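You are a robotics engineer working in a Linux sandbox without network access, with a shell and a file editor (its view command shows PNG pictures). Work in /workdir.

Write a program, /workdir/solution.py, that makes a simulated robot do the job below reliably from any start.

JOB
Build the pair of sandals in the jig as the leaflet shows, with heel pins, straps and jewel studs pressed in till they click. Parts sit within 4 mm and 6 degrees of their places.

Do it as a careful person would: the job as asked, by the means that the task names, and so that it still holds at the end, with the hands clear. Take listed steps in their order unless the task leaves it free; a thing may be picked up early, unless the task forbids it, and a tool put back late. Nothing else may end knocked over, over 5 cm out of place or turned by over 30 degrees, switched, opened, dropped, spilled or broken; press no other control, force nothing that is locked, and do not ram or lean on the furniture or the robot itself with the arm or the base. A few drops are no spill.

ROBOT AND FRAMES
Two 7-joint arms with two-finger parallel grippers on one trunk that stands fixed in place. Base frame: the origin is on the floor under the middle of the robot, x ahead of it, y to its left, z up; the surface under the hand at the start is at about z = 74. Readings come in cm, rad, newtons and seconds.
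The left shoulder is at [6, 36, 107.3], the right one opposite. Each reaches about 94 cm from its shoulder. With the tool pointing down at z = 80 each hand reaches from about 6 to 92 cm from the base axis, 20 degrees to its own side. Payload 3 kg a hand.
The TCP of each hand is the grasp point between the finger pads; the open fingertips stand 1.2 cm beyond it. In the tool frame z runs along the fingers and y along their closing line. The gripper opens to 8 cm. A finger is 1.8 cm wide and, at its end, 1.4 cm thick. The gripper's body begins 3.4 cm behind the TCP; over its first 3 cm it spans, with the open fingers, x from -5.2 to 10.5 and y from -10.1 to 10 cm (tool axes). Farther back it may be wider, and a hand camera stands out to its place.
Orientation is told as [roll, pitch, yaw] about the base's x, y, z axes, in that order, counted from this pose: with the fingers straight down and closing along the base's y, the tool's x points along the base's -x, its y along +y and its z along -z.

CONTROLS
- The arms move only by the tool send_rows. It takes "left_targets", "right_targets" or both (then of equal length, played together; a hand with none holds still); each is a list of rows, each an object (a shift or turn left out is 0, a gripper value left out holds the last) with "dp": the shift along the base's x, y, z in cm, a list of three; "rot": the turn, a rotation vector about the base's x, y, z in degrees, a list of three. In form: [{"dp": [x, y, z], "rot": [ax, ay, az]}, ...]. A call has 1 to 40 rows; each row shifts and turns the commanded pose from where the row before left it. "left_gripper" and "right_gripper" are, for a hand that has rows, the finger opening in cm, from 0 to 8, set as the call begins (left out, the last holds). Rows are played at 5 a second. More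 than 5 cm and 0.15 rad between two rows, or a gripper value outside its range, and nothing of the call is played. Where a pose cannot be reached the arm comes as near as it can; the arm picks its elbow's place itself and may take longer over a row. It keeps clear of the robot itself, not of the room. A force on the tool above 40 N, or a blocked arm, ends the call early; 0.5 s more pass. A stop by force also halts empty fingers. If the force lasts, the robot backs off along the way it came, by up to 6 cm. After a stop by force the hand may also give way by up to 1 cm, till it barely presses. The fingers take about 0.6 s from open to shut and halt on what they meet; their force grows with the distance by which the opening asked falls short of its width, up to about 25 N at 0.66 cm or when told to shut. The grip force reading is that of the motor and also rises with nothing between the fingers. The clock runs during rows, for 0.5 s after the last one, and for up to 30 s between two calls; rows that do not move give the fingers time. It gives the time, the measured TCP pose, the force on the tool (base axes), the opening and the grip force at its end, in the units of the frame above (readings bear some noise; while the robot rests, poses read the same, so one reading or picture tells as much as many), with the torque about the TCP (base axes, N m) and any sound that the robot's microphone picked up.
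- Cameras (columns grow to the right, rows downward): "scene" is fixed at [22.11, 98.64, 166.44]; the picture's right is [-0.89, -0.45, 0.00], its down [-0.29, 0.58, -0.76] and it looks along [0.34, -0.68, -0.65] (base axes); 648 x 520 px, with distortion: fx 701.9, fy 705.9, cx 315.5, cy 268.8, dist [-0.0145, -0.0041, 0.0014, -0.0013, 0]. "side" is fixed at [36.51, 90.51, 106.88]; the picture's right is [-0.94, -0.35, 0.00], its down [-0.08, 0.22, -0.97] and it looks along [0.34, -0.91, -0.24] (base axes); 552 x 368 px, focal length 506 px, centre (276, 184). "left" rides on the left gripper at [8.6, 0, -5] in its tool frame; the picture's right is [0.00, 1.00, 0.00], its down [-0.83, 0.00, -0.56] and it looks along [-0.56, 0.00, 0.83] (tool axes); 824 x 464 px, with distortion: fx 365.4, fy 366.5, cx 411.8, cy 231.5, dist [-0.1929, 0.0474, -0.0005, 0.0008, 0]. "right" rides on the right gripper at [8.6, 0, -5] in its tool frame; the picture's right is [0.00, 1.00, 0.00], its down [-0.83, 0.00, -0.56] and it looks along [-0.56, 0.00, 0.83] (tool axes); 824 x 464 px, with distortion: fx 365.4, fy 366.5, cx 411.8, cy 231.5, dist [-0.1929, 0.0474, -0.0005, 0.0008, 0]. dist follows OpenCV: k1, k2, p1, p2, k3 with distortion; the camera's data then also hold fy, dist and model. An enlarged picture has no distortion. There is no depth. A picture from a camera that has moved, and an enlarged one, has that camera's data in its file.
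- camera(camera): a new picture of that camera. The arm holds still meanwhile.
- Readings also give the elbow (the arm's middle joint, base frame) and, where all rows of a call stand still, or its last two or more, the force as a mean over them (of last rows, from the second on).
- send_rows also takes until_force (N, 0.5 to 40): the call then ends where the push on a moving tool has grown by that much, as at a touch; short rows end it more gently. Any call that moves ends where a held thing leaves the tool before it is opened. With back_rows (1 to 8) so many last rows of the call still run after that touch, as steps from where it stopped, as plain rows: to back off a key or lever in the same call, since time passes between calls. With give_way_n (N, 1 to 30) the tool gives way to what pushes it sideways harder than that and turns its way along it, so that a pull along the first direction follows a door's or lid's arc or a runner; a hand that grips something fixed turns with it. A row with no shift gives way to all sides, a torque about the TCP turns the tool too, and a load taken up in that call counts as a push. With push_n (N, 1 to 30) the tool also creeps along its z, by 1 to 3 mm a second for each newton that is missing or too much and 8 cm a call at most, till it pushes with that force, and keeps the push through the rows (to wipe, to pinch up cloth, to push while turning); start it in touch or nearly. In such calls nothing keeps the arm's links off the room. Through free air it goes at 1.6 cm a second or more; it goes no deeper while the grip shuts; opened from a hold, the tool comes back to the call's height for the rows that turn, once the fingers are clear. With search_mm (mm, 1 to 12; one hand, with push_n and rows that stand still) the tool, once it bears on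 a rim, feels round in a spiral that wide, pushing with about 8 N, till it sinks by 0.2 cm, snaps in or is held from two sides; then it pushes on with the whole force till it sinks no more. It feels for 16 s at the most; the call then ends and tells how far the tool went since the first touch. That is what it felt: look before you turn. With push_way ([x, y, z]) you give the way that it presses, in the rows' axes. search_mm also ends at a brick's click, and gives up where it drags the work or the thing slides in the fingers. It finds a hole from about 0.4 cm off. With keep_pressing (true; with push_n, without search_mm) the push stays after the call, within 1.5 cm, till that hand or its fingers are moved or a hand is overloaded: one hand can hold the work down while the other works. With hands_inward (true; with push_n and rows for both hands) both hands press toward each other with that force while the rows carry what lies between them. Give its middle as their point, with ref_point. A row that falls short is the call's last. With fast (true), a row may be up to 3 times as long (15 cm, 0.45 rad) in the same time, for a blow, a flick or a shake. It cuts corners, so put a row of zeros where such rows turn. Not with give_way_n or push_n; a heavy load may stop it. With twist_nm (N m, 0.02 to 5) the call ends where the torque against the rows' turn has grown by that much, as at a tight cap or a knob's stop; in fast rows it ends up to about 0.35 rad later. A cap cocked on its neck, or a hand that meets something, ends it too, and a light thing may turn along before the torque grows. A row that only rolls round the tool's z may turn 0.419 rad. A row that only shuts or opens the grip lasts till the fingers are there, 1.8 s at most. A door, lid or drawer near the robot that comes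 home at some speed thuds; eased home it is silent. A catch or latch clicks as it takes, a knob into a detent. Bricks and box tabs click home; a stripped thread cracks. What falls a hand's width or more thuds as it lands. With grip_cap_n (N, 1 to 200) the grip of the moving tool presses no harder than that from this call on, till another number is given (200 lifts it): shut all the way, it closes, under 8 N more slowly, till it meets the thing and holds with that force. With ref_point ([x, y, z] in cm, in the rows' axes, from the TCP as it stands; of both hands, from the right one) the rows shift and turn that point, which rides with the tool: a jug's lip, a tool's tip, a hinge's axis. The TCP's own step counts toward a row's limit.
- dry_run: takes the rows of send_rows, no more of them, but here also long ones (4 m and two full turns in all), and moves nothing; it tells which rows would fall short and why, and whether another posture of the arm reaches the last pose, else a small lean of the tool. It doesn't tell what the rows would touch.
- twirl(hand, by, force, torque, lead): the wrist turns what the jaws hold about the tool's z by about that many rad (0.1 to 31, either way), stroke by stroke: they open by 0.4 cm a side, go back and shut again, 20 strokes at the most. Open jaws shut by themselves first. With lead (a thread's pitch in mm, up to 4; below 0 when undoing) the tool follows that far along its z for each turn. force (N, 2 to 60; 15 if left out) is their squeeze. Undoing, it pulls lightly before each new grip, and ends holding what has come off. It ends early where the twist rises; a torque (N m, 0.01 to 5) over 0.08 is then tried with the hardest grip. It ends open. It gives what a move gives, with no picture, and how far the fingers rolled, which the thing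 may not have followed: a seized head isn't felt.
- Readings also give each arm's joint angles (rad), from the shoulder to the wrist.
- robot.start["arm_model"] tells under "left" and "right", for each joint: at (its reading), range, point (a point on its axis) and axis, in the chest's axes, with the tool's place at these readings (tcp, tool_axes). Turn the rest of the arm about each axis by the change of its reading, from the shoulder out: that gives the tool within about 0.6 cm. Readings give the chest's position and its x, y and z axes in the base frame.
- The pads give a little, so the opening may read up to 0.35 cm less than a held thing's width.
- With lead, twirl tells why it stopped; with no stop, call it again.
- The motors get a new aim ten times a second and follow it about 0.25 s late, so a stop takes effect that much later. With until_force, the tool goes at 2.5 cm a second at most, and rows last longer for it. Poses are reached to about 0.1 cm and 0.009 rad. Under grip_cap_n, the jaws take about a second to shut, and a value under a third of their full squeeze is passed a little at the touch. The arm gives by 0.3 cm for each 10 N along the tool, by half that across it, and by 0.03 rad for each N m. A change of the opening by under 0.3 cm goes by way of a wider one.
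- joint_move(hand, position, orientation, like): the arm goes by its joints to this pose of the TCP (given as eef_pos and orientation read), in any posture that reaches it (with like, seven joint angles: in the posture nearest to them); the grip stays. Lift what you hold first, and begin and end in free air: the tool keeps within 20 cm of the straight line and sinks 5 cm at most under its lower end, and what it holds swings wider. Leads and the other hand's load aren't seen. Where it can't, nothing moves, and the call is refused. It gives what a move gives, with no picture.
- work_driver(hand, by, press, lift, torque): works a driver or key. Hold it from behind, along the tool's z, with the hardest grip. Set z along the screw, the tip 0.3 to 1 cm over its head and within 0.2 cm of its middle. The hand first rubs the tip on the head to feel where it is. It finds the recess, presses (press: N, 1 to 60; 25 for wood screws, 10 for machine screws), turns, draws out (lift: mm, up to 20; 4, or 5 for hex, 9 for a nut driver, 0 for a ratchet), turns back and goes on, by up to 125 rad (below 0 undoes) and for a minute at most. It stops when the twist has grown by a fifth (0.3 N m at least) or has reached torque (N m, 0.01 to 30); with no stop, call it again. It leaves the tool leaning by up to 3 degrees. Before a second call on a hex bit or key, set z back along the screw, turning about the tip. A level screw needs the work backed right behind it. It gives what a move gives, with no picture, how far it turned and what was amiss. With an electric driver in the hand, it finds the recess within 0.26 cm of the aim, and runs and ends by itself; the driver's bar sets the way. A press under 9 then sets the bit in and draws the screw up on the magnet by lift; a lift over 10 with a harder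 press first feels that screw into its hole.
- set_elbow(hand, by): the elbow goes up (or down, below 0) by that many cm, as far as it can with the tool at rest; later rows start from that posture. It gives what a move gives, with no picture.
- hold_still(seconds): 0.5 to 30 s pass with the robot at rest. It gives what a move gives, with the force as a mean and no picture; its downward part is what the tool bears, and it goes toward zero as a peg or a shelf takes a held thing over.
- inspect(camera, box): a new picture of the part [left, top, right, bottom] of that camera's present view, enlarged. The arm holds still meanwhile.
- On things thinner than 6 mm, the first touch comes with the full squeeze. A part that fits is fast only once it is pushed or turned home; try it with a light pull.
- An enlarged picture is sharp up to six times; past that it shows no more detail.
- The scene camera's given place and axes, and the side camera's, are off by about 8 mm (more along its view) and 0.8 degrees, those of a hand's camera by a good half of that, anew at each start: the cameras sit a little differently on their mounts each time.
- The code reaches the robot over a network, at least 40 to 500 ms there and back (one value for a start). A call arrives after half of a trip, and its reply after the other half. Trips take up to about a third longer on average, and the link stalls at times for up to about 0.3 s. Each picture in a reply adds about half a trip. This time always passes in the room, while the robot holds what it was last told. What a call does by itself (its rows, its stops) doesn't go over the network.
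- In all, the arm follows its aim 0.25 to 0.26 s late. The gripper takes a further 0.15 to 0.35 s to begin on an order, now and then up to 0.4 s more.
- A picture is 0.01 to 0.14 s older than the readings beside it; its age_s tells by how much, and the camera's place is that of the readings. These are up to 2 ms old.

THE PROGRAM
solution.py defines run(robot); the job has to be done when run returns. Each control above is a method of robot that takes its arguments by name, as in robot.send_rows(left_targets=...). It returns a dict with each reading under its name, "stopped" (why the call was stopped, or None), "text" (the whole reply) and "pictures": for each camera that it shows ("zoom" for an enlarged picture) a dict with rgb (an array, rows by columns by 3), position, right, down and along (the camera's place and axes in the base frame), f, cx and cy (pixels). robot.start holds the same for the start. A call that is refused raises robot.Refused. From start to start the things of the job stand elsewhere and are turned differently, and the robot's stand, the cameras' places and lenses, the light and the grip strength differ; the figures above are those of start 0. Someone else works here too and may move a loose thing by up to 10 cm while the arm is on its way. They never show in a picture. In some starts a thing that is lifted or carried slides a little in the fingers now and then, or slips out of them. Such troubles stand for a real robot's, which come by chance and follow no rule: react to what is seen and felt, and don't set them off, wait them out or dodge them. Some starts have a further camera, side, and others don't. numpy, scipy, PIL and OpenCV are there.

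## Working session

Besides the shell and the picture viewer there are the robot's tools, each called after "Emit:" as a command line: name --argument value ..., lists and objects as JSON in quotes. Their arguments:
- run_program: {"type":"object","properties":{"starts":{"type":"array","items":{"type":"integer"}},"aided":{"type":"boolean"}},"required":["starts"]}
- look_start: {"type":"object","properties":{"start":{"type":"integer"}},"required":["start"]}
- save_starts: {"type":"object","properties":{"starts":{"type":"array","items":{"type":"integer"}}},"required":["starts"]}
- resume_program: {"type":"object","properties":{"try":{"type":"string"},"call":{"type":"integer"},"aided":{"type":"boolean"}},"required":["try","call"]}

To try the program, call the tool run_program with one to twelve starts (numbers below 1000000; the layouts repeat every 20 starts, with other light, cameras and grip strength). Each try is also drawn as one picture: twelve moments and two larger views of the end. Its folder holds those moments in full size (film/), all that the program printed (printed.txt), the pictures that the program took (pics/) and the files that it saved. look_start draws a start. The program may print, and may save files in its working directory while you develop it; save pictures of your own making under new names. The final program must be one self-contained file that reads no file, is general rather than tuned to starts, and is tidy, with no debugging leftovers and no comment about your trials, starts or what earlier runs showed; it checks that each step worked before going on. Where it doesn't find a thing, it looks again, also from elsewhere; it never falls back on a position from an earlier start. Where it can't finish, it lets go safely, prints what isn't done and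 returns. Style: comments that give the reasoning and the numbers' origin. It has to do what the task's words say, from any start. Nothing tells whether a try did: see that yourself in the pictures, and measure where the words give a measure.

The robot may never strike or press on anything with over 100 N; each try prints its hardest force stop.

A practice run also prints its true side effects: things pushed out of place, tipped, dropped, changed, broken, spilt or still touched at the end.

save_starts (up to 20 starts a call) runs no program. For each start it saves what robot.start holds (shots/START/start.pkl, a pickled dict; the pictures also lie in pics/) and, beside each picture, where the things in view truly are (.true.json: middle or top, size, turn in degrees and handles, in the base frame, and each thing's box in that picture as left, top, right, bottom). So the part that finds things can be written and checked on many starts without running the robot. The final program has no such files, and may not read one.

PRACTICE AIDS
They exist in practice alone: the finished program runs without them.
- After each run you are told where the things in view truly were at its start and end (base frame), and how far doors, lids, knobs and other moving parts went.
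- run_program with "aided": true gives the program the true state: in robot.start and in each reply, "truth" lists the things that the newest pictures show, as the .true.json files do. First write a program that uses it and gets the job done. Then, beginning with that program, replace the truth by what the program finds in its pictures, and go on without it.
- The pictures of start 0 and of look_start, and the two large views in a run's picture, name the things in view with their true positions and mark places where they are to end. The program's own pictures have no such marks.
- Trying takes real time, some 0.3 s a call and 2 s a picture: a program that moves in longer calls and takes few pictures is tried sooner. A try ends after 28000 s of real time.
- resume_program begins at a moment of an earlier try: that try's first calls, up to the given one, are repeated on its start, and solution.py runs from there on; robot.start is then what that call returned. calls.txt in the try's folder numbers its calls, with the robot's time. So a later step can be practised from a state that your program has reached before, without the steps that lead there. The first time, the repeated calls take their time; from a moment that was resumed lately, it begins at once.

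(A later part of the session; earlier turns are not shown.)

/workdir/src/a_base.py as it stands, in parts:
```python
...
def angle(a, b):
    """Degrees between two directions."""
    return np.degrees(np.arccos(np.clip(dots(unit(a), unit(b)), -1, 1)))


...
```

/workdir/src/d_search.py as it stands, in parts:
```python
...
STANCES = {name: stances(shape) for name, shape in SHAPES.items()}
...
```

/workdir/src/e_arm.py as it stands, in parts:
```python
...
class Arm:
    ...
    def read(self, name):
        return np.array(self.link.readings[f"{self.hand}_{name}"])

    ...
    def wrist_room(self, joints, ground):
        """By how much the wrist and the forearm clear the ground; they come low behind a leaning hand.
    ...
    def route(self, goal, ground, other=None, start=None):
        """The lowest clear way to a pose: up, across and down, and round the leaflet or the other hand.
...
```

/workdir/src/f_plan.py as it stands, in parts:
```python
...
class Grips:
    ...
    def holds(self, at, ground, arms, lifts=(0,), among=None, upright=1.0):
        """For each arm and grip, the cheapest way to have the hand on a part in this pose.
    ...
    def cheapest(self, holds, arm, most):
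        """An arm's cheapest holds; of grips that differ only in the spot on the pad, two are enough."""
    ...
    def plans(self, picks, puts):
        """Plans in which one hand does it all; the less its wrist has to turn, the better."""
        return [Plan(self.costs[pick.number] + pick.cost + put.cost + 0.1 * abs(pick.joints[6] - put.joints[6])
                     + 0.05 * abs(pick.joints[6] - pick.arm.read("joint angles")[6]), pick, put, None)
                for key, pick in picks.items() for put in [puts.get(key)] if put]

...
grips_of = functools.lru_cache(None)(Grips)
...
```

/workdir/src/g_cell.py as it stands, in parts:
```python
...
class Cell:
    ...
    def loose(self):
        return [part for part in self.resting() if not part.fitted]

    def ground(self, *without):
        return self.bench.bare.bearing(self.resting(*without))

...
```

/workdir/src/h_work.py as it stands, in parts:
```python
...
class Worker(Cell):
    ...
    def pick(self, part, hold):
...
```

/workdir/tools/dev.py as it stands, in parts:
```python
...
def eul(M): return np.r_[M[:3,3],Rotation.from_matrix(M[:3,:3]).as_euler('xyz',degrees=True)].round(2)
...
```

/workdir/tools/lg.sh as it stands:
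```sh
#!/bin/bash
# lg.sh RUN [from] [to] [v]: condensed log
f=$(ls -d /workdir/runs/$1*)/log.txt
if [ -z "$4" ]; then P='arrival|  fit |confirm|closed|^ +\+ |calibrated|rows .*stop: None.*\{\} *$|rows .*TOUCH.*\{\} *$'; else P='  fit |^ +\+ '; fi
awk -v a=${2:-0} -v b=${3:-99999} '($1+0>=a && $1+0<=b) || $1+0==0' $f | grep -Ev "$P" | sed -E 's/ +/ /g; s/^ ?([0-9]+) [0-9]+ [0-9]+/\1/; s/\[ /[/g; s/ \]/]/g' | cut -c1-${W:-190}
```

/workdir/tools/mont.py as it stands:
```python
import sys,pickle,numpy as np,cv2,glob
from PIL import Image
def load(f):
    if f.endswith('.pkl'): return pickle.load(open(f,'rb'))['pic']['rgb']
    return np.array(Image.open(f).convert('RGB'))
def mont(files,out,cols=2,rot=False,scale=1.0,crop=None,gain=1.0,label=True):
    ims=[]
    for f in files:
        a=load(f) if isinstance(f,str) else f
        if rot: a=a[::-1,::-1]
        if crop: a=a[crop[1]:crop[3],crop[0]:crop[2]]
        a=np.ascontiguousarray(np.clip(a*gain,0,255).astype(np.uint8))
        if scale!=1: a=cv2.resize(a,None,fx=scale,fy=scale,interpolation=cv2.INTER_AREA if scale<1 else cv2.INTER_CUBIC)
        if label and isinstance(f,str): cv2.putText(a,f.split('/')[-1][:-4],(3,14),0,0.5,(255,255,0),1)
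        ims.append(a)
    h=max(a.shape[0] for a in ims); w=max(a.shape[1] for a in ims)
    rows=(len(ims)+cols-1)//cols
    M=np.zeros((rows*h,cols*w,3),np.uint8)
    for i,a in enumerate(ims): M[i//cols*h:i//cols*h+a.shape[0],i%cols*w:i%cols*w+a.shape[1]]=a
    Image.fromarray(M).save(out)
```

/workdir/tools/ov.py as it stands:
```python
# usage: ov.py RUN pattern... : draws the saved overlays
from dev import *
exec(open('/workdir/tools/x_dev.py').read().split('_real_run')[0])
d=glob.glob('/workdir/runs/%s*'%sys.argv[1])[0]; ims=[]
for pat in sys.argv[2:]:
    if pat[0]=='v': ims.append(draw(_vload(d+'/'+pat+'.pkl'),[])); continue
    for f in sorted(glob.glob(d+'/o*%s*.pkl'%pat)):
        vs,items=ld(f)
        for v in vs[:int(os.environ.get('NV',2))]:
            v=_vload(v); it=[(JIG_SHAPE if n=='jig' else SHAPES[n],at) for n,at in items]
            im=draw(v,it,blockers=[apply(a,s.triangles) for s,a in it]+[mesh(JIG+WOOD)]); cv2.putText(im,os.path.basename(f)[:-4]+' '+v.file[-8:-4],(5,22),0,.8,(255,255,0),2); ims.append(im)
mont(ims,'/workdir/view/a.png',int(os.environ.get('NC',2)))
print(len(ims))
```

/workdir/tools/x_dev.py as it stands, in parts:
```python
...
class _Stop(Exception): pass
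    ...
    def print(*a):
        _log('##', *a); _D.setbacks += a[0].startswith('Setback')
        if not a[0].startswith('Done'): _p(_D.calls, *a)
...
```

Emit:
run_program --starts '[21,25,26,27]' --aided true

```text
start 21: the program ran to its end; ended at 725 s after 359 calls; force stops 2, the hardest at 44 N; side effects: pair pin l is still touched; picture: runs/013_start21/film.png
truly, at the start (base frame, cm): heel tip middle [79.5, 1.8, 75.3], turned 4.0 degrees; pegged heel middle [80.3, 9.4, 76.6], turned -1.0 degrees; left slotted sole middle [53.6, -1.2, 77.4], turned -102.0 degrees; bent shank middle [76.0, 35.3, 74.1], turned -4.0 degrees; left footbed middle [60.0, 25.6, 76.3], turned -102.0 degrees; heel tip middle [79.1, -7.6, 75.3], turned -120.0 degrees; pegged heel middle [79.4, -15.0, 76.6], turned 0.0 degrees; right slotted sole middle [61.1, -19.5, 77.3], turned 0.0 degrees; bent shank middle [49.5, -44.6, 74.1], turned -7.0 degrees; right footbed middle [61.1, -30.6, 77.2], turned 0.0 degrees; padded heel pin middle [70.4, 12.3, 75.6], turned -72.0 degrees; tall silver strap middle [89.7, 29.7, 76.8], turned -7.0 degrees; low glitter strap middle [75.7, 19.5, 76.3], turned 25.0 degrees; jewel stud middle [74.5, 11.7, 75.2], turned -112.0 degrees; padded heel pin middle [65.7, -6.8, 75.7], turned 134.0 degrees; tall silver strap middle [77.0, -29.8, 77.4], turned 0.0 degrees
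truly, at the end (base frame, cm): heel tip middle [48.2, -19.9, 75.9], turned 84.0 degrees; pegged heel middle [46.3, -19.8, 76.3], turned 84.0 degrees; left slotted sole middle [46.7, -11.0, 77.8], turned 86.0 degrees; bent shank middle [45.8, -16.2, 76.8], turned 86.0 degrees; left footbed middle [46.1, -10.9, 77.8], turned 87.0 degrees; heel tip middle [46.7, -15.0, 74.9], turned 155.0 degrees; pegged heel middle [50.6, -13.1, 77.0], turned 124.0 degrees; right slotted sole middle [60.0, -11.5, 77.6], turned 35.0 degrees; bent shank middle [55.7, -14.7, 78.2], turned 35.0 degrees; right footbed middle [60.1, -11.5, 78.2], turned 35.0 degrees; padded heel pin middle [52.8, 2.1, 83.9], turned -94.0 degrees; tall silver strap middle [89.7, 29.7, 76.8], turned -7.0 degrees; low glitter strap middle [75.7, 19.5, 76.3], turned 25.0 degrees; jewel stud middle [74.5, 11.7, 75.2], turned -112.0 degrees; padded heel pin middle [44.0, -19.3, 76.8], turned -103.0 degrees; tall silver strap middle [77.0, -29.8, 77.4], turned 0.0 degrees
313 Setback: the left footbed of the left sandal doesn't lie as it did
315 Setback: the right hand didn't arrive (stopped in row 16 (right hand): the force on the tool passed its limit at 44 N (the readings are from after the stop); the commanded pose is now the measured one)
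316 Setback: the right hand didn't arrive (stopped in row 2 (right hand): the force on the tool passed its limit at 43 N (the readings are from after the stop); the commanded pose is now the measured one)
359 Setback: the left footbed of the left sandal doesn't lie as it did

start 25: the program ran to its end; ended at 190 s after 81 calls; force stops 0; side effects: none; picture: runs/013_start25/film.png
truly, at the start (base frame, cm): heel tip middle [94.2, 36.5, 74.9], turned 52.0 degrees; pegged heel middle [80.0, 19.6, 76.6], turned 3.0 degrees; left slotted sole middle [61.1, 23.5, 77.3], turned 0.0 degrees; bent shank middle [60.3, 48.8, 74.1], turned -168.0 degrees; left footbed middle [61.1, 34.6, 77.2], turned 0.0 degrees; heel tip middle [79.6, 3.2, 75.3], turned 0.0 degrees; pegged heel middle [88.7, -28.0, 76.2], turned 43.0 degrees; right slotted sole middle [51.1, -1.2, 76.7], turned 20.0 degrees; bent shank middle [52.0, -31.0, 77.1], turned -40.0 degrees; right footbed middle [61.1, -20.6, 77.2], turned 0.0 degrees; padded heel pin middle [81.5, 46.0, 74.9], turned -147.0 degrees; tall silver strap middle [56.5, 13.9, 77.6], turned -127.0 degrees; low glitter strap middle [77.8, 10.3, 76.1], turned 9.0 degrees; jewel stud middle [64.9, 41.5, 75.2], turned 153.0 degrees; padded heel pin middle [78.9, -33.4, 74.9], turned -24.0 degrees; tall silver strap middle [72.7, -10.8, 77.2], turned 27.0 degrees
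truly, at the end (base frame, cm): heel tip middle [94.2, 36.5, 74.9], turned 52.0 degrees; pegged heel middle [80.0, 19.6, 76.6], turned 3.0 degrees; left slotted sole middle [61.1, 23.5, 77.3], turned 0.0 degrees; bent shank middle [60.3, 48.8, 74.1], turned -168.0 degrees; left footbed middle [61.1, 34.6, 77.2], turned 0.0 degrees; heel tip middle [79.6, 3.2, 75.3], turned 0.0 degrees; pegged heel middle [88.7, -28.0, 76.2], turned 43.0 degrees; right slotted sole middle [40.0, 44.8, 75.8], turned -90.0 degrees; bent shank middle [52.0, -31.0, 77.1], turned -40.0 degrees; right footbed middle [61.1, -20.6, 77.2], turned 0.0 degrees; padded heel pin middle [81.5, 46.0, 74.9], turned -147.0 degrees; tall silver strap middle [43.6, 23.9, 76.8], turned -179.0 degrees; low glitter strap middle [77.8, 10.3, 76.1], turned 9.0 degrees; jewel stud middle [64.9, 41.5, 75.2], turned 153.0 degrees; padded heel pin middle [78.9, -33.4, 74.9], turned -24.0 degrees; tall silver strap middle [72.7, -10.8, 77.2], turned 27.0 degrees
81 Setback: the hands can't get at the heel tip
81 Setback: the hands can't get at the heel tip
81 Setback: the hands can't get at the heel tip
81 Setback: the hands can't get at the heel tip

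start 26: the program ran to its end; ended at 336 s after 158 calls; force stops 0; side effects: none; picture: runs/013_start26/film.png
truly, at the start (base frame, cm): heel tip middle [91.2, 40.0, 74.9], turned -161.0 degrees; pegged heel middle [77.2, 19.5, 76.6], turned 103.0 degrees; left slotted sole middle [61.1, 23.5, 77.3], turned 0.0 degrees; bent shank middle [60.5, 46.9, 74.1], turned -8.0 degrees; left footbed middle [61.1, 34.6, 77.2], turned 0.0 degrees; heel tip middle [79.6, -3.7, 75.3], turned -58.0 degrees; pegged heel middle [82.9, -30.1, 76.2], turned -149.0 degrees; right slotted sole middle [46.2, 1.7, 76.2], turned 84.0 degrees; bent shank middle [69.2, -33.5, 74.1], turned -156.0 degrees; right footbed middle [61.1, -20.6, 77.2], turned 0.0 degrees; padded heel pin middle [65.5, 4.3, 75.7], turned 45.0 degrees; tall silver strap middle [81.6, 42.2, 77.0], turned 176.0 degrees; low glitter strap middle [59.9, 12.3, 76.7], turned 89.0 degrees; jewel stud middle [71.2, 11.7, 75.6], turned 41.0 degrees; padded heel pin middle [73.5, 7.1, 75.4], turned 79.0 degrees; tall silver strap middle [74.3, -10.8, 77.2], turned 64.0 degrees
truly, at the end (base frame, cm): heel tip middle [91.2, 40.0, 74.9], turned -161.0 degrees; pegged heel middle [77.2, 19.5, 76.6], turned 103.0 degrees; left slotted sole middle [61.1, 23.5, 77.3], turned 0.0 degrees; bent shank middle [60.5, 46.9, 74.1], turned -8.0 degrees; left footbed middle [61.1, 34.6, 77.2], turned 0.0 degrees; heel tip middle [79.6, -3.7, 75.3], turned -58.0 degrees; pegged heel middle [82.9, -30.1, 76.2], turned -149.0 degrees; right slotted sole middle [39.5, 31.1, 75.8], turned 90.0 degrees; bent shank middle [69.2, -33.5, 74.1], turned -156.0 degrees; right footbed middle [61.1, -20.6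, 77.2], turned 0.0 degrees; padded heel pin middle [43.3, -30.7, 74.9], turned -55.0 degrees; tall silver strap middle [81.6, 42.2, 77.0], turned 176.0 degrees; low glitter strap middle [43.6, -18.0, 75.9], turned 0.0 degrees; jewel stud middle [43.7, -3.2, 74.8], turned 32.0 degrees; padded heel pin middle [43.9, -10.0, 74.9], turned -107.0 degrees; tall silver strap middle [74.3, -10.8, 77.2], turned 64.0 degrees
158 Setback: the hands can't get at the heel tip
158 Setback: the hands can't get at the heel tip
158 Setback: the hands can't get at the heel tip
158 Setback: the hands can't get at the heel tip

start 27: the program ran to its end; ended at 420 s after 215 calls; force stops 0; side effects: none; picture: runs/013_start27/film.png
truly, at the start (base frame, cm): heel tip middle [80.4, 7.9, 75.3], turned 4.0 degrees; pegged heel middle [76.4, 41.2, 76.2], turned -139.0 degrees; left slotted sole middle [48.1, 3.4, 76.4], turned -75.0 degrees; bent shank middle [55.7, 37.8, 77.5], turned 0.0 degrees; left footbed middle [61.1, 29.6, 77.2], turned 0.0 degrees; heel tip middle [75.3, 14.4, 75.3], turned -24.0 degrees; pegged heel middle [79.2, -12.1, 76.6], turned 1.0 degrees; right slotted sole middle [61.1, -14.5, 77.3], turned 0.0 degrees; bent shank middle [54.8, -39.2, 74.3], turned -113.0 degrees; right footbed middle [61.1, -25.6, 77.2], turned 0.0 degrees; padded heel pin middle [73.0, 20.7, 75.3], turned 151.0 degrees; tall silver strap middle [91.6, 35.2, 76.8], turned 134.0 degrees; low glitter strap middle [74.3, 6.9, 76.5], turned 166.0 degrees; jewel stud middle [67.0, 43.1, 74.8], turned 33.0 degrees; padded heel pin middle [72.0, -39.1, 74.9], turned 89.0 degrees; tall silver strap middle [93.9, -28.5, 76.8], turned -25.0 degrees
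truly, at the end (base frame, cm): heel tip middle [52.4, -2.9, 75.7], turned 0.0 degrees; pegged heel middle [52.2, 7.0, 77.6], turned 0.0 degrees; left slotted sole middle [39.7, -14.9, 75.8], turned -90.0 degrees; bent shank middle [55.7, 37.8, 77.5], turned 0.0 degrees; left footbed middle [61.1, 29.6, 77.2], turned 0.0 degrees; heel tip middle [52.3, 7.0, 75.7], turned 0.0 degrees; pegged heel middle [79.2, -12.1, 76.6], turned 1.0 degrees; right slotted sole middle [61.1, -14.5, 77.3], turned 0.0 degrees; bent shank middle [54.8, -39.2, 74.3], turned -113.0 degrees; right footbed middle [61.1, -25.6, 77.2], turned 0.0 degrees; padded heel pin middle [73.0, 20.7, 75.3], turned 151.0 degrees; tall silver strap middle [91.6, 35.2, 76.8], turned 134.0 degrees; low glitter strap middle [43.3, 19.1, 75.9], turned -180.0 degrees; jewel stud middle [67.0, 43.1, 74.8], turned 33.0 degrees; padded heel pin middle [72.0, -39.1, 74.9], turned 89.0 degrees; tall silver strap middle [93.9, -28.5, 76.8], turned -25.0 degrees
95 Setback: the stud doesn't lie as it did
108 Setback: the fingers met something on their way to the stud
122 Setback: the stud slipped out of the right hand
215 Setback: the hands can't get at the heel
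```

```bash
cd /workdir; tools/lg.sh 013_start21 82 320 | grep -v "^ *$" | grep -v examined | head -120
```

```text
88 load 0.99 [-0.01 0. -0.09] [0.18 -0.94 -0.01] ['v038']
92 load 0.82 [-0.01 -0.02 0.02] [-0.18 -0.25 0.41] ['v039', 'v040']
92 support [-0. 0. 0.04 0.01 0.03 0.01] part [0.04 4.98 2.53 0.4 0.11 -0.2]
94 let go at [0. 5. 1.1 0.09 0.07 0.23]
98 seat [0.05 0.06] [-0. 4.99 0.88 0.35 -0.39 0.83] wanted [-0. 5. 0.84 0.01 0.03 0.01]
98 ## Done: heel tip of the left sandal
100 PLAN heel tip [26.3 -4.92 0.36 -0.06 -0.11 -119.95] -> heel tip of the right sandal 1.3 r w3.0/4.0 th0 lean0 yaw-29 c0.4 | r w3.0/4.0 th0 lean0 yaw90 c0.3 
110 load 0.98 [0.01 -0.08 -0.03] [0.44 0.43 0.28] ['v044']
114 load 0.86 [0.02 -0.04 -0.02] [-0.4 -0.17 0.15] ['v045', 'v046']
114 support [-0. -0.01 0.06 -0. -0.01 -0.] part [0.01 -5.14 2.73 0.21 0.31 0.07]
118 let go at [0.01 -5.07 0.9 0.18 0.14 -0.27]
122 seat [0.1 0.06] [-0. -5.07 0.91 -0.23 -0.22 0.77] wanted [-0. -5.01 0.86 -0. -0.01 -0.]
122 ## Done: heel tip of the right sandal
124 PLAN heel [28.05 12.35 0.39 -0.03 -0.06 -0.79] -> heel of the left sandal 1.8 l w5.1/5.6 th0 lean0 yaw0 c1.5 | l w5.1/6.1 th0 lean0 yaw0 c0.0 
131 load 0.91 [0.03 -0.03 -0.01] [0.15 0.13 0.03] ['v050']
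135 load 0.76 [0.01 -0.02 0.01] [-0.12 -0.19 0.59] ['v051', 'v052']
135 support [0.01 4.97 0.89 0.34 -0.39 -0.34] part [-0.09 5.03 4.19 0.48 -0.47 -0.05]
137 let go at [0.04 4.97 1.44 -0.04 -0.03 -0.56]
141 seat [0.03 0.07] [0.03 4.96 1.46 -0.1 0.04 -0.37] wanted [0. 4.96 1.4 0. 0. -0.34]
141 ## Done: heel of the left sandal
143 PLAN heel [27.15 -11.99 0.41 0.06 -0.06 0.43] -> heel of the right sandal 0.7 r w5.1/6.1 th0 lean0 yaw0 c0.3 | r w5.1/6.1 th0 lean0 yaw0 c0.0 
151 load 0.89 [0.02 -0.01 0.03] [0.34 0.06 0.17] ['v056']
155 load 0.92 [-0.02 -0.01 0.01] [0.01 -0.09 -0.08] ['v057', 'v058']
155 support [0.01 -5.06 0.87 -0.19 -0.21 0.48] part [0.03 -5.09 4.16 -0.11 -0.24 0.88]
157 let go at [-0.03 -5.06 1.46 0.14 0.19 0.39]
161 seat [0.06 0.05] [-0.05 -5.04 1.45 -0.08 0.1 0.42] wanted [0.01 -5.06 1.4 0. 0. 0.48]
161 ## Done: heel of the right sandal
163 PLAN left sole [-13.01 -8.34 1.44 0.14 -14.14 -89.71] -> left sole of the left sandal 1.1 r w5.6/6.6 th0 lean14 yaw90 c0.5 | r w5.6/6.6 th0 lean0 yaw-179 c0.3 
170 load 0.99 [0.02 -0.07 0.01] [-0.28 -0.32 0.25] ['v062']
174 load 0.91 [0.03 0. -0.03] [0.2 0.06 0.06] ['v063', 'v064']
174 support [0.02 4.93 1.44 -0.08 0.04 -0.01] part [0.05 4.99 7.44 -0.12 0.01 0.07]
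176 let go at [-0.06 4.97 4.95 0.17 -0.27 0.41]
180 seat [0.05 0.06] [-0.01 4.96 4.81 0.12 -0.15 0.18] wanted [0.03 4.94 4.8 0. 0. 0.27]
180 ## Done: left sole of the left sandal
182 PLAN right sole [0.01 -16.51 5.02 0.05 0.21 -0.04] -> right sole of the right sandal 0.6 r w5.6/6.6 th0 lean0 yaw179 c0.0 | r w5.6/6.6 th0 lean0 yaw-179 c0.0 
190 load 0.98 [-0.04 -0.02 -0.] [0.03 -0.09 0.03] ['v068']
194 load 0.90 [0.06 0.01 -0.04] [0.19 0.25 0.06] ['v069', 'v070']
194 support [-0.06 -5.08 1.45 -0.07 0.1 0.35] part [-0.02 -5.02 7.52 -0.02 -0.18 -0.01]
196 let go at [-0.08 -5.11 4.86 -0.02 0.03 0.02]
200 seat [0.12 0.1] [-0.08 -5.09 4.82 0.22 -0.22 -0.03] wanted [-0.05 -5.08 4.8 0. 0. 0.33]
200 ## Done: right sole of the right sandal
206 PLAN shank [19.89 38.55 0.69 -0.09 -17.59 -3.95] -> shank of the left sandal 2.2 l w1.5/2.5 th0 lean17 yaw176 c0.8 | l w1.5/2.5 th0 lean0 yaw-179 c0.6 
213 load 0.93 [-0.09 0.01 0.04] [0.17 -1.23 -0.29] ['v076']
217 load 0.94 [0.02 -0. 0.] [0.39 1.26 0.32] ['v077', 'v078']
217 support [-0.03 4.98 4.82 -0.12 -0.08 0.25] part [0.03 4.84 7.48 0.4 -1.13 -0.01]
222 let go at [0.02 4.96 5.55 0.17 0.09 0.25]
226 seat [0.06 0.05] [-0.04 5.03 5.21 0.44 -0.23 -0.11] wanted [-0.03 4.98 5.2 0. 0. 0.25]
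226 ## Done: shank of the left sandal
232 PLAN shank [-6.64 -41.16 0.69 -0.05 -17.64 -6.6] -> shank of the right sandal 2.6 r w1.5/2.5 th0 lean17 yaw-6 c1.4 | r w1.5/2.5 th0 lean0 yaw0 c0.6 
239 load 0.91 [-0.03 0.06 0.] [-0.7 0.22 0.27] ['v084']
243 load 0.95 [-0.01 -0.01 -0.02] [0.7 -0.13 0.19] ['v085', 'v086']
243 support [-0.11 -5.09 4.85 0.25 -0.17 -0.01] part [-0.03 -5.17 7.42 -0.6 0.11 -0.49]
246 let go at [-0.12 -5.09 5.58 0.28 -0.15 0.14]
250 seat [0.03 0.07] [-0.11 -5.09 5.26 -0.63 0.08 0.44] wanted [-0.11 -5.09 5.2 0. 0. -0.01]
250 ## Done: shank of the right sandal
252 PLAN left footbed [9.31 37.07 2.37 -0.33 -11.31 -102.36] -> left footbed of the left sandal 1.2 l w5.5/6.5 th0 lean11 yaw77 c0.1 | l w5.5/6.5 th0 lean0 yaw-179 c0.0 
261 load 0.94 [-0.03 0.06 0.03] [0.21 -0.3 0.22] ['v090']
265 load 0.94 [0. -0. -0.] [0.05 0.25 0.04] ['v091', 'v092']
265 support [-0.01 5. 4.81 -0.14 -0.03 0.51] part [0.02 4.97 7.41 0.01 -0.11 0.39]
267 let go at [0.03 5.04 5.45 0.04 -0.16 0.42]
271 seat [0.07 0.09] [0.03 5.04 5.41 0.05 -0.23 0.29] wanted [-0.01 5.01 5.4 0. 0. 0.51]
271 ## Done: left footbed of the left sandal
273 PLAN right footbed [-0.02 -27.61 5.03 0.03 -0.03 -0.02] -> right footbed of the right sandal 0.9 r w5.5/6.5 th0 lean0 yaw179 c0.0 | r w5.5/6.5 th0 lean0 yaw179 c0.3 
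281 load 0.98 [-0.02 -0.01 0.] [-0.09 -0.2 0.11] ['v096']
285 load 0.94 [0.04 0.02 -0.03] [0.16 0.23 -0.03] ['v097', 'v098']
285 support [-0.08 -5.17 4.83 0.24 -0.14 0.29] part [-0.09 -5.12 7.5 0.35 -0.1 -0.21]
287 let go at [-0.03 -5.19 5.42 -0.11 -0.16 0.25]
291 seat [0.11 0.14] [0. -5.15 5.45 0.05 -0.24 0.2] wanted [-0.08 -5.17 5.4 0. 0. 0.29]
291 ## Done: right footbed of the right sandal
293 PLAN pin [-11.05 16.59 1.76 -56.18 55.2 123.05] -> pin of the left sandal 3.7 r w3.4/4.4 th36 lean35 yaw-175 c1.3 | r w3.4/4.4 th36 lean36 yaw-179 c2.1 
301 load 0.83 [0.11 0.01 -0.15] [0.26 -3.01 -0.18] ['v102']
305 load 0.83 [-0.11 -0.02 0.15] [-0.29 2.12 0.19] ['v103', 'v104']
305 support [0.09 5.07 5.45 -0.08 -0.08 0.38] part [-0.02 5.06 12.05 -0.73 2.35 150.67]
313 load 0.61 [-0.03 -0.05 0.] [-0.1 -6.3 0.1] ['v105', 'v106']
313 ## Setback: the left footbed of the left sandal doesn't lie as it did
315 rows right 16 {} stop: stopped in row 16 (right hand): the force on the tool passed its limit at 44 N (the readings are from after the stop); the commanded pose is now the measured one F
315 ## Setback: the right hand didn't arrive (stopped in row 16 (right hand): the force on the tool passed its limit at 44 N (the readings are from after the stop); the commanded pose is now
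316 rows right 2 {} stop: stopped in row 2 (right hand): the force on the tool passed its limit at 43 N (the readings are from after the stop); the commanded pose is now the measured one F [
316 ## Setback: the right hand didn't arrive (stopped in row 2 (right hand): the force on the tool passed its limit at 43 N (the readings are from after the stop); the commanded pose is now 
317 rows right 2 {} stop: None F [-2.1, -0.5, 5.3] op 3.13 {'stops so far': '2, the hardest at 44 N'} 
318 rows right 9 {'until_force': 3} stop: stopped in row 2 (right hand): TOUCH F [-1.2, 0.6, -0.1] op 3.1 {'stops so far': '2, the hardest at 44 N'} 
318 let go at [-10.96 -15.83 4.36 -46.46 51.34 96.71]
319 rows right 3 {'right_gripper': 4.38} stop: None F [0.5, 0.1, -0.1] op 4.42 {'stops so far': '2, the hardest at 44 N'} 
320 rows right 6 {} stop: None F [0.0, 0.1, 0.4] op 4.42 {'stops so far': '2, the hardest at 44 N'} 
```

View /workdir/runs/013_start21/film.png

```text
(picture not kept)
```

```bash
cd /workdir && W=170 tools/lg.sh 013_start21 302 315 v; grep -A2 " 313 " runs/013_start21/log.txt | grep fit; NC=2 python tools/ov.py 013_start21 0305_both 0313_load
```

```text
302 rows right 12 {} stop: None F [-0.3, 0.0, 0.2] op 3.22 {} 
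302 arrival [0.14 0.01 0.02 -0.19 0.13 0.]
303 rows left 11 {'left_gripper': 8.0} stop: None F [0.9, 0.6, 0.0] op 7.98 {} 
303 arrival [0.04 0.02 -0.06 0.1 0.47 -0.06]
305 load 0.83 [-0.11 -0.02 0.15] [-0.29 2.12 0.19] ['v103', 'v104']
305 support [0.09 5.07 5.45 -0.08 -0.08 0.38] part [-0.02 5.06 12.05 -0.73 2.35 150.67]
306 rows right 3 {} stop: None F [-0.7, -0.2, 0.1] op 3.22 {} 
306 arrival [-0.13 0.1 0.04 -0.1 -0.07 -0.08]
307 rows right 2 {} stop: None F [0.2, -0.3, 0.5] op 3.22 {} 
307 arrival [0.05 -0.11 0.01 -0.1 -0.07 -0.08]
308 rows right 2 {} stop: None F [-0.1, 0.3, 0.3] op 3.22 {} 
308 arrival [-0.09 0.03 -0.04 0.2 -0.07 0.34]
309 rows right 2 {} stop: None F [0.1, 0.0, -0.4] op 3.22 {} 
309 arrival [0.06 0.02 -0. -0.1 -0.07 -0.08]
310 rows right 13 {'until_force': 5} stop: stopped in row 8 (right hand): TOUCH F [-0.4, -1.5, -1.7] op 3.22 {} 
310 arrival [-1.25 -0.01 -1.82 -0.16 -0.07 -0.08]
311 rows right 7 {} stop: None F [-0.5, 0.4, -0.6] op 3.22 {} 
311 arrival [0.01 0.05 -0.12 -0.1 -0.07 -0.08]
313 load 0.61 [-0.03 -0.05 0.] [-0.1 -6.3 0.1] ['v105', 'v106']
313 ## Setback: the left footbed of the left sandal doesn't lie as it did
314 rows left 11 {} stop: None F [-0.3, -0.3, 1.3] op 7.98 {} 
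314 arrival [-0.01 0.19 -0. 0.01 0.07 0.06]
315 rows right 16 {} stop: stopped in row 16 (right hand): the force on the tool passed its limit at 44 N (the readings are from after the stop); the commanded pose is no
315 arrival [1.32 0.04 -2.27 0.19 0.5 0.1]
315 ## Setback: the right hand didn't arrive (stopped in row 16 (right hand): the force on the tool passed its limit at 44 N (the readings are from after the stop); the c
  83  187  315          fit confirm 0.97 0.98
 313  612  839          fit measure_load 0.53 0.89
 313  612  839          fit measure_load 0.54 0.89
 313  612  839          fit measure_load 0.53 0.89
 313  612  839          fit measure_load 0.40 0.90
 313  612  839          fit measure_load 0.61 0.89
 313  612  839          fit measure_both 0.13 0.55
4
```

View /workdir/view/a.png

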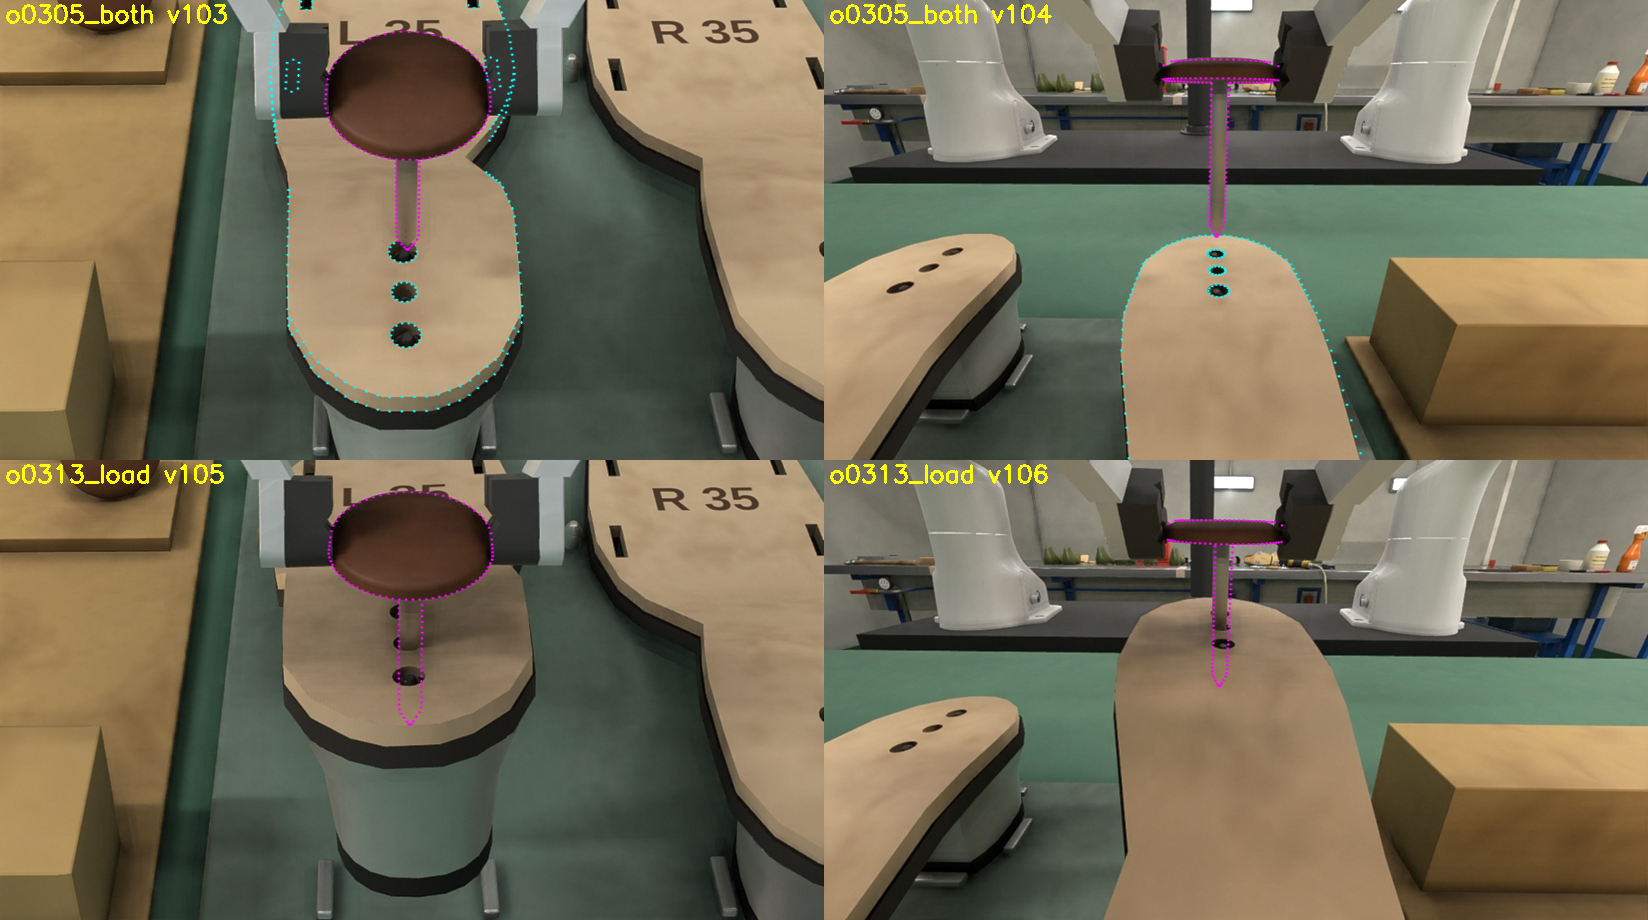

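```bash
cd /workdir && W=200 tools/lg.sh 013_start27 60 135 | head -50; tools/lg.sh 013_start27 205 215 | tail -8;  tools/lg.sh 013_start25 75 81 | tail -5; tools/lg.sh 013_start26 150 158 | tail -5; NC=3 NV=1 python tools/ov.py 013_start27 009?_ 010?_ 011?_ 012?_
```

```text
67 load 0.98 [-0.04 0.06 -0.05] [-0.76 -0.27 0.1] ['v036']
69 let go at [-12.91 -8.18 1.01 -1.08 -16.74 -90.02]
75 examined left sole [-12.9 -8.19 0.83 0. -17.32 -90.33] 0.00 -> left sole [-12.9 -8.27 1.41 -0.08 -14.06 -90.27] 0.94 True ['v036', 'v037', 'v038']
77 PLAN low strap [21.74 4.82 1.59 4.16 0.12 166.07] -> None 0.2 l w6.2/7.2 th0 lean4 yaw-13 c0.0 | l w6.2/7.2 th0 lean0 yaw0 c0.1 
84 load 0.99 [-0.01 0. -0.01] [0.22 -0.27 -0.04] ['v040']
86 let go at [-9.2 17.05 1.04 0.34 0.16 -179.82]
92 examined low strap [-9.2 17.06 0.92 0. 0. -179.82] 0.00 -> low strap [-9.22 17.02 1.02 0. 0.05 -179.64] 0.89 True ['v040', 'v041', 'v042']
93 PLAN stud [11.48 2.19 1.45 0.03 0.01 -26.76] -> None 1.5 l w2.0/3.0 th0 lean0 yaw-56 c0.0 | l w2.0/3.0 th0 lean0 yaw0 c1.1 
95 ## Setback: the stud doesn't lie as it did
101 search [5.44 -3.85] [17.53 8.24] ['v044', 'v045', 'v046'] 
101 examined stud [11.48 2.19 1.45 0.03 0.01 -26.76] 0.00 -> stud [11.48 2.19 1.45 0.03 0.01 -26.76] 0.00 False ['v044', 'v045', 'v046']
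103 PLAN stud [6.49 5.76 1.31 -0.02 0.01 154.2] -> None 1.4 r w2.0/3.0 th8 lean9 yaw94 c0.1 | r w2.0/3.0 th8 lean8 yaw60 c0.9 
108 ## Setback: the fingers met something on their way to the stud
112 examined stud [6.35 5.8 1.35 6.14 -28.34 152.65] 0.00 -> stud [6.27 5.79 1.37 10.18 -33.4 148.66] 0.94 True ['v047', 'v048', 'v049']
113 PLAN stud [6.27 5.79 1.37 10.18 -33.4 148.66] -> None 2.2 r w2.0/3.0 th26 lean7 yaw166 c0.1 | r w2.0/3.0 th26 lean26 yaw-90 c1.5 
121 load 1.00 [-0.04 0.06 -0.02] [-0.49 1.67 -0.25] ['v051']
122 rows right 38 {} stop: stopped in row 34 (right hand): the held thing left the tool; the commanded pose is now the measured one F [0.9, -0.1, -0.1] op 0.0 {'heard': 'thud'} 
122 ## Setback: the stud slipped out of the right hand
130 search [-22.1 -49.36] [5.98 -21.27] ['v052', 'v053', 'v054', 'v055'] 
132 PLAN heel tip [22.94 12.25 0.43 0. 0.09 -23.33] -> heel tip of the left sandal 1.1 l w3.0/4.0 th8 lean9 yaw-113 c0.4 | l w3.0/4.0 th8 lean8 yaw-90 c0.2 
209 load 0.89 [0.01 0.01 -0.] [0.15 -0.11 0.03] ['v074', 'v075']
209 support [0.09 4.97 0.91 -0.03 -0.13 0.07] part [0.18 4.98 4.26 0.26 -0.17 0.11]
211 let go at [0.02 5. 1.47 -0.27 0.24 0.09]
215 seat [0.05 0.05] [0.05 4.99 1.45 0.01 -0.1 0.03] wanted [0.08 4.97 1.4 0. 0. 0.07]
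215 ## Done: heel of the left sandal
215 ## Setback: the hands can't get at the heel
215 stopped by config
215 end, cpu 135 rss 774
81 ## Setback: the hands can't get at the heel tip
81 ## Setback: the hands can't get at the heel tip
81 ## Setback: the hands can't get at the heel tip
81 stopped by config
81 end, cpu 92 rss 772
158 ## Setback: the hands can't get at the heel tip
158 ## Setback: the hands can't get at the heel tip
158 ## Setback: the hands can't get at the heel tip
158 stopped by config
158 end, cpu 125 rss 762
6
```

View /workdir/view/a.png

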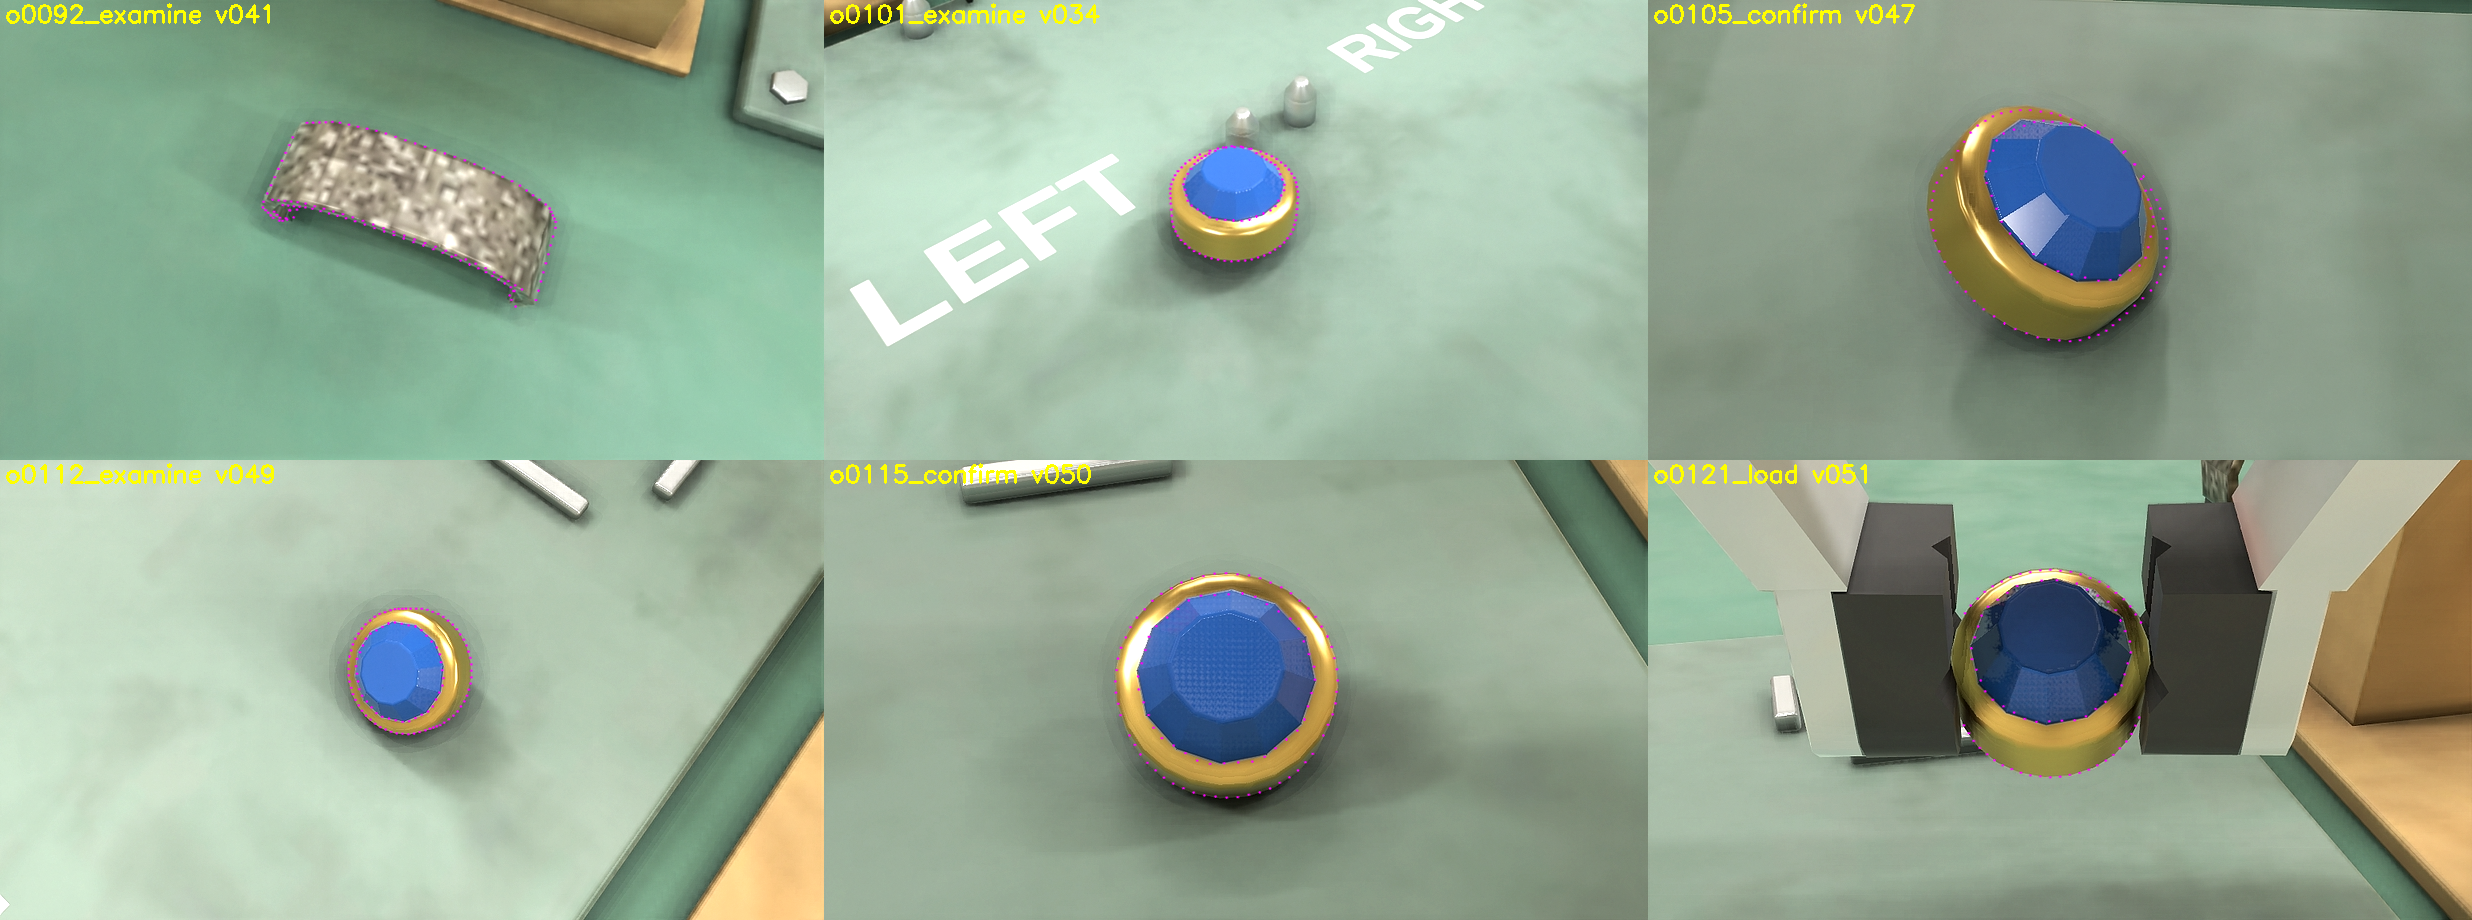

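```bash
cd /workdir && grep -A3 " 130 .*search" runs/013_start27/log.txt | cut -c1-250 | head -4; NC=2 python tools/ov.py 013_start27 v052 v053 v054 v055; python - <<'E'
from PIL import Image
im=Image.open('/workdir/view/a.png'); im.resize((im.width*2//3,im.height*2//3)).save('/workdir/view/a.png')
E
cat >> tools/dev.py <<'E'
def job(run,call=None):
    """The job as it stood at a checkpoint, with a robot that does nothing."""
    g=globals()
    if '_load' not in g: exec(open('/workdir/tools/x_dev.py').read().split('_real_run')[0],g)
    d=glob.glob('/workdir/runs/%s*'%run)[0]; fs=sorted(glob.glob(d+'/ck*.pkl'))
    class R: pass
    return g['_load'](R(),fs[-1] if call is None else [f for f in fs if int(f[-8:-4])<=call][-1])
E
cat > tools/t_dbg.py <<'E'
from dev import *
import dev
j=job(sys.argv[1],int(sys.argv[2])); hd=dev._hd
seat=next(s for s in j.seats if not s.part)
for p in j.loose():
    if p.name==seat.name:
        G=grips_of(p.name); g=j.ground(p); picks=G.holds(p.at,g,j.arms)
        print(p.name,eul(p.at),len(picks),[hd(h) for a in j.arms for h in G.cheapest(picks,a,3)])
        for pl,goal in j.plans(p,seat)[:5]:
            a=pl.pick.arm; there=a.route(pl.pick.tool,j.ground()); on=a.route(pl.put.tool if pl.meeting is None else pl.meeting@pl.pick.grip,j.ground(),start=pl.pick.tool)
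            print('  ',round(pl.cost,1),hd(pl.pick),'|',hd(pl.put),goal,pl.meeting is not None,bool(there),bool(on),a.wrist_room(pl.pick.joints[None],g))
E
cd tools; export OMP_NUM_THREADS=1; python t_dbg.py 013_start25 81; python t_dbg.py 013_start26 158; python t_dbg.py 013_start27 215; python -c "
from dev import *
for n in STANCES: print(n,[int(angle(s[2],Z)) for s in STANCES[n]])"
```

```text
 130  274  427 search [-22.1  -49.36] [  5.98 -21.27] ['v052', 'v053', 'v054', 'v055'] 
          + stud [  -7.37  -29.59    1.01 -180.     -0.03  101.39] 0.76 missing [] []
 131  286  436       rows right 31 {} stop: None F [-0.4, 0.9, 0.3] op 8.0 {} 
 131  286  436          arrival [ 0.04  0.11 -0.16 -0.27 -0.19  0.22]
4
heel tip [27.26 -3.77  0.37 -0.    0.02 -0.26] 7 ['l w3.6/4.0 th8 lean8 yaw0 c1.2', 'l w3.6/4.0 th8 lean8 yaw0 c1.2', 'l w3.6/4.0 th18 lean17 yaw0 c1.3', 'r w3.6/4.0 th18 lean17 yaw0 c1.7', 'r w3.6/4.0 th18 lean17 yaw0 c2.1']
   2.9 l w3.6/4.0 th8 lean8 yaw0 c1.2 | l w3.6/4.6 th8 lean8 yaw0 c0.3 None False True True [13.43]
   3.8 r w3.6/4.0 th18 lean17 yaw0 c1.7 | r w3.6/4.6 th18 lean18 yaw0 c0.6 None False True True [9.88]
heel tip [41.76 29.69 -0.01  0.09  0.07 51.7 ] 0 []
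heel tip [  38.38   32.84   -0.04    0.05   -0.12 -160.93] 0 []
heel tip [ 27.16 -10.97   0.32  -0.09  -0.02 -58.04] 0 []
heel [ 26.95 -14.13   0.39  -0.04  -0.04   1.44] 0 []
heel tip [0, 145, 145, 130, 89, 89, 103, 89]
heel [0, 84, 77, 77, 157, 157, 83, 79, 79, 144, 141]
left sole [0, 167, 17, 123, 124, 106, 106, 62, 90, 90, 75]
right sole [0, 167, 17, 123, 124, 106, 106, 62, 90, 90, 75]
shank [0, 147, 166, 89, 89, 17]
left footbed [0, 167, 17, 123, 124, 106, 62, 106, 90, 90, 75]
right footbed [0, 167, 17, 123, 124, 106, 62, 106, 90, 90, 75]
pin [0, 180, 71]
tall strap [0, 89, 180]
low strap [0, 89, 180]
stud [0, 180, 137, 34, 88]
```

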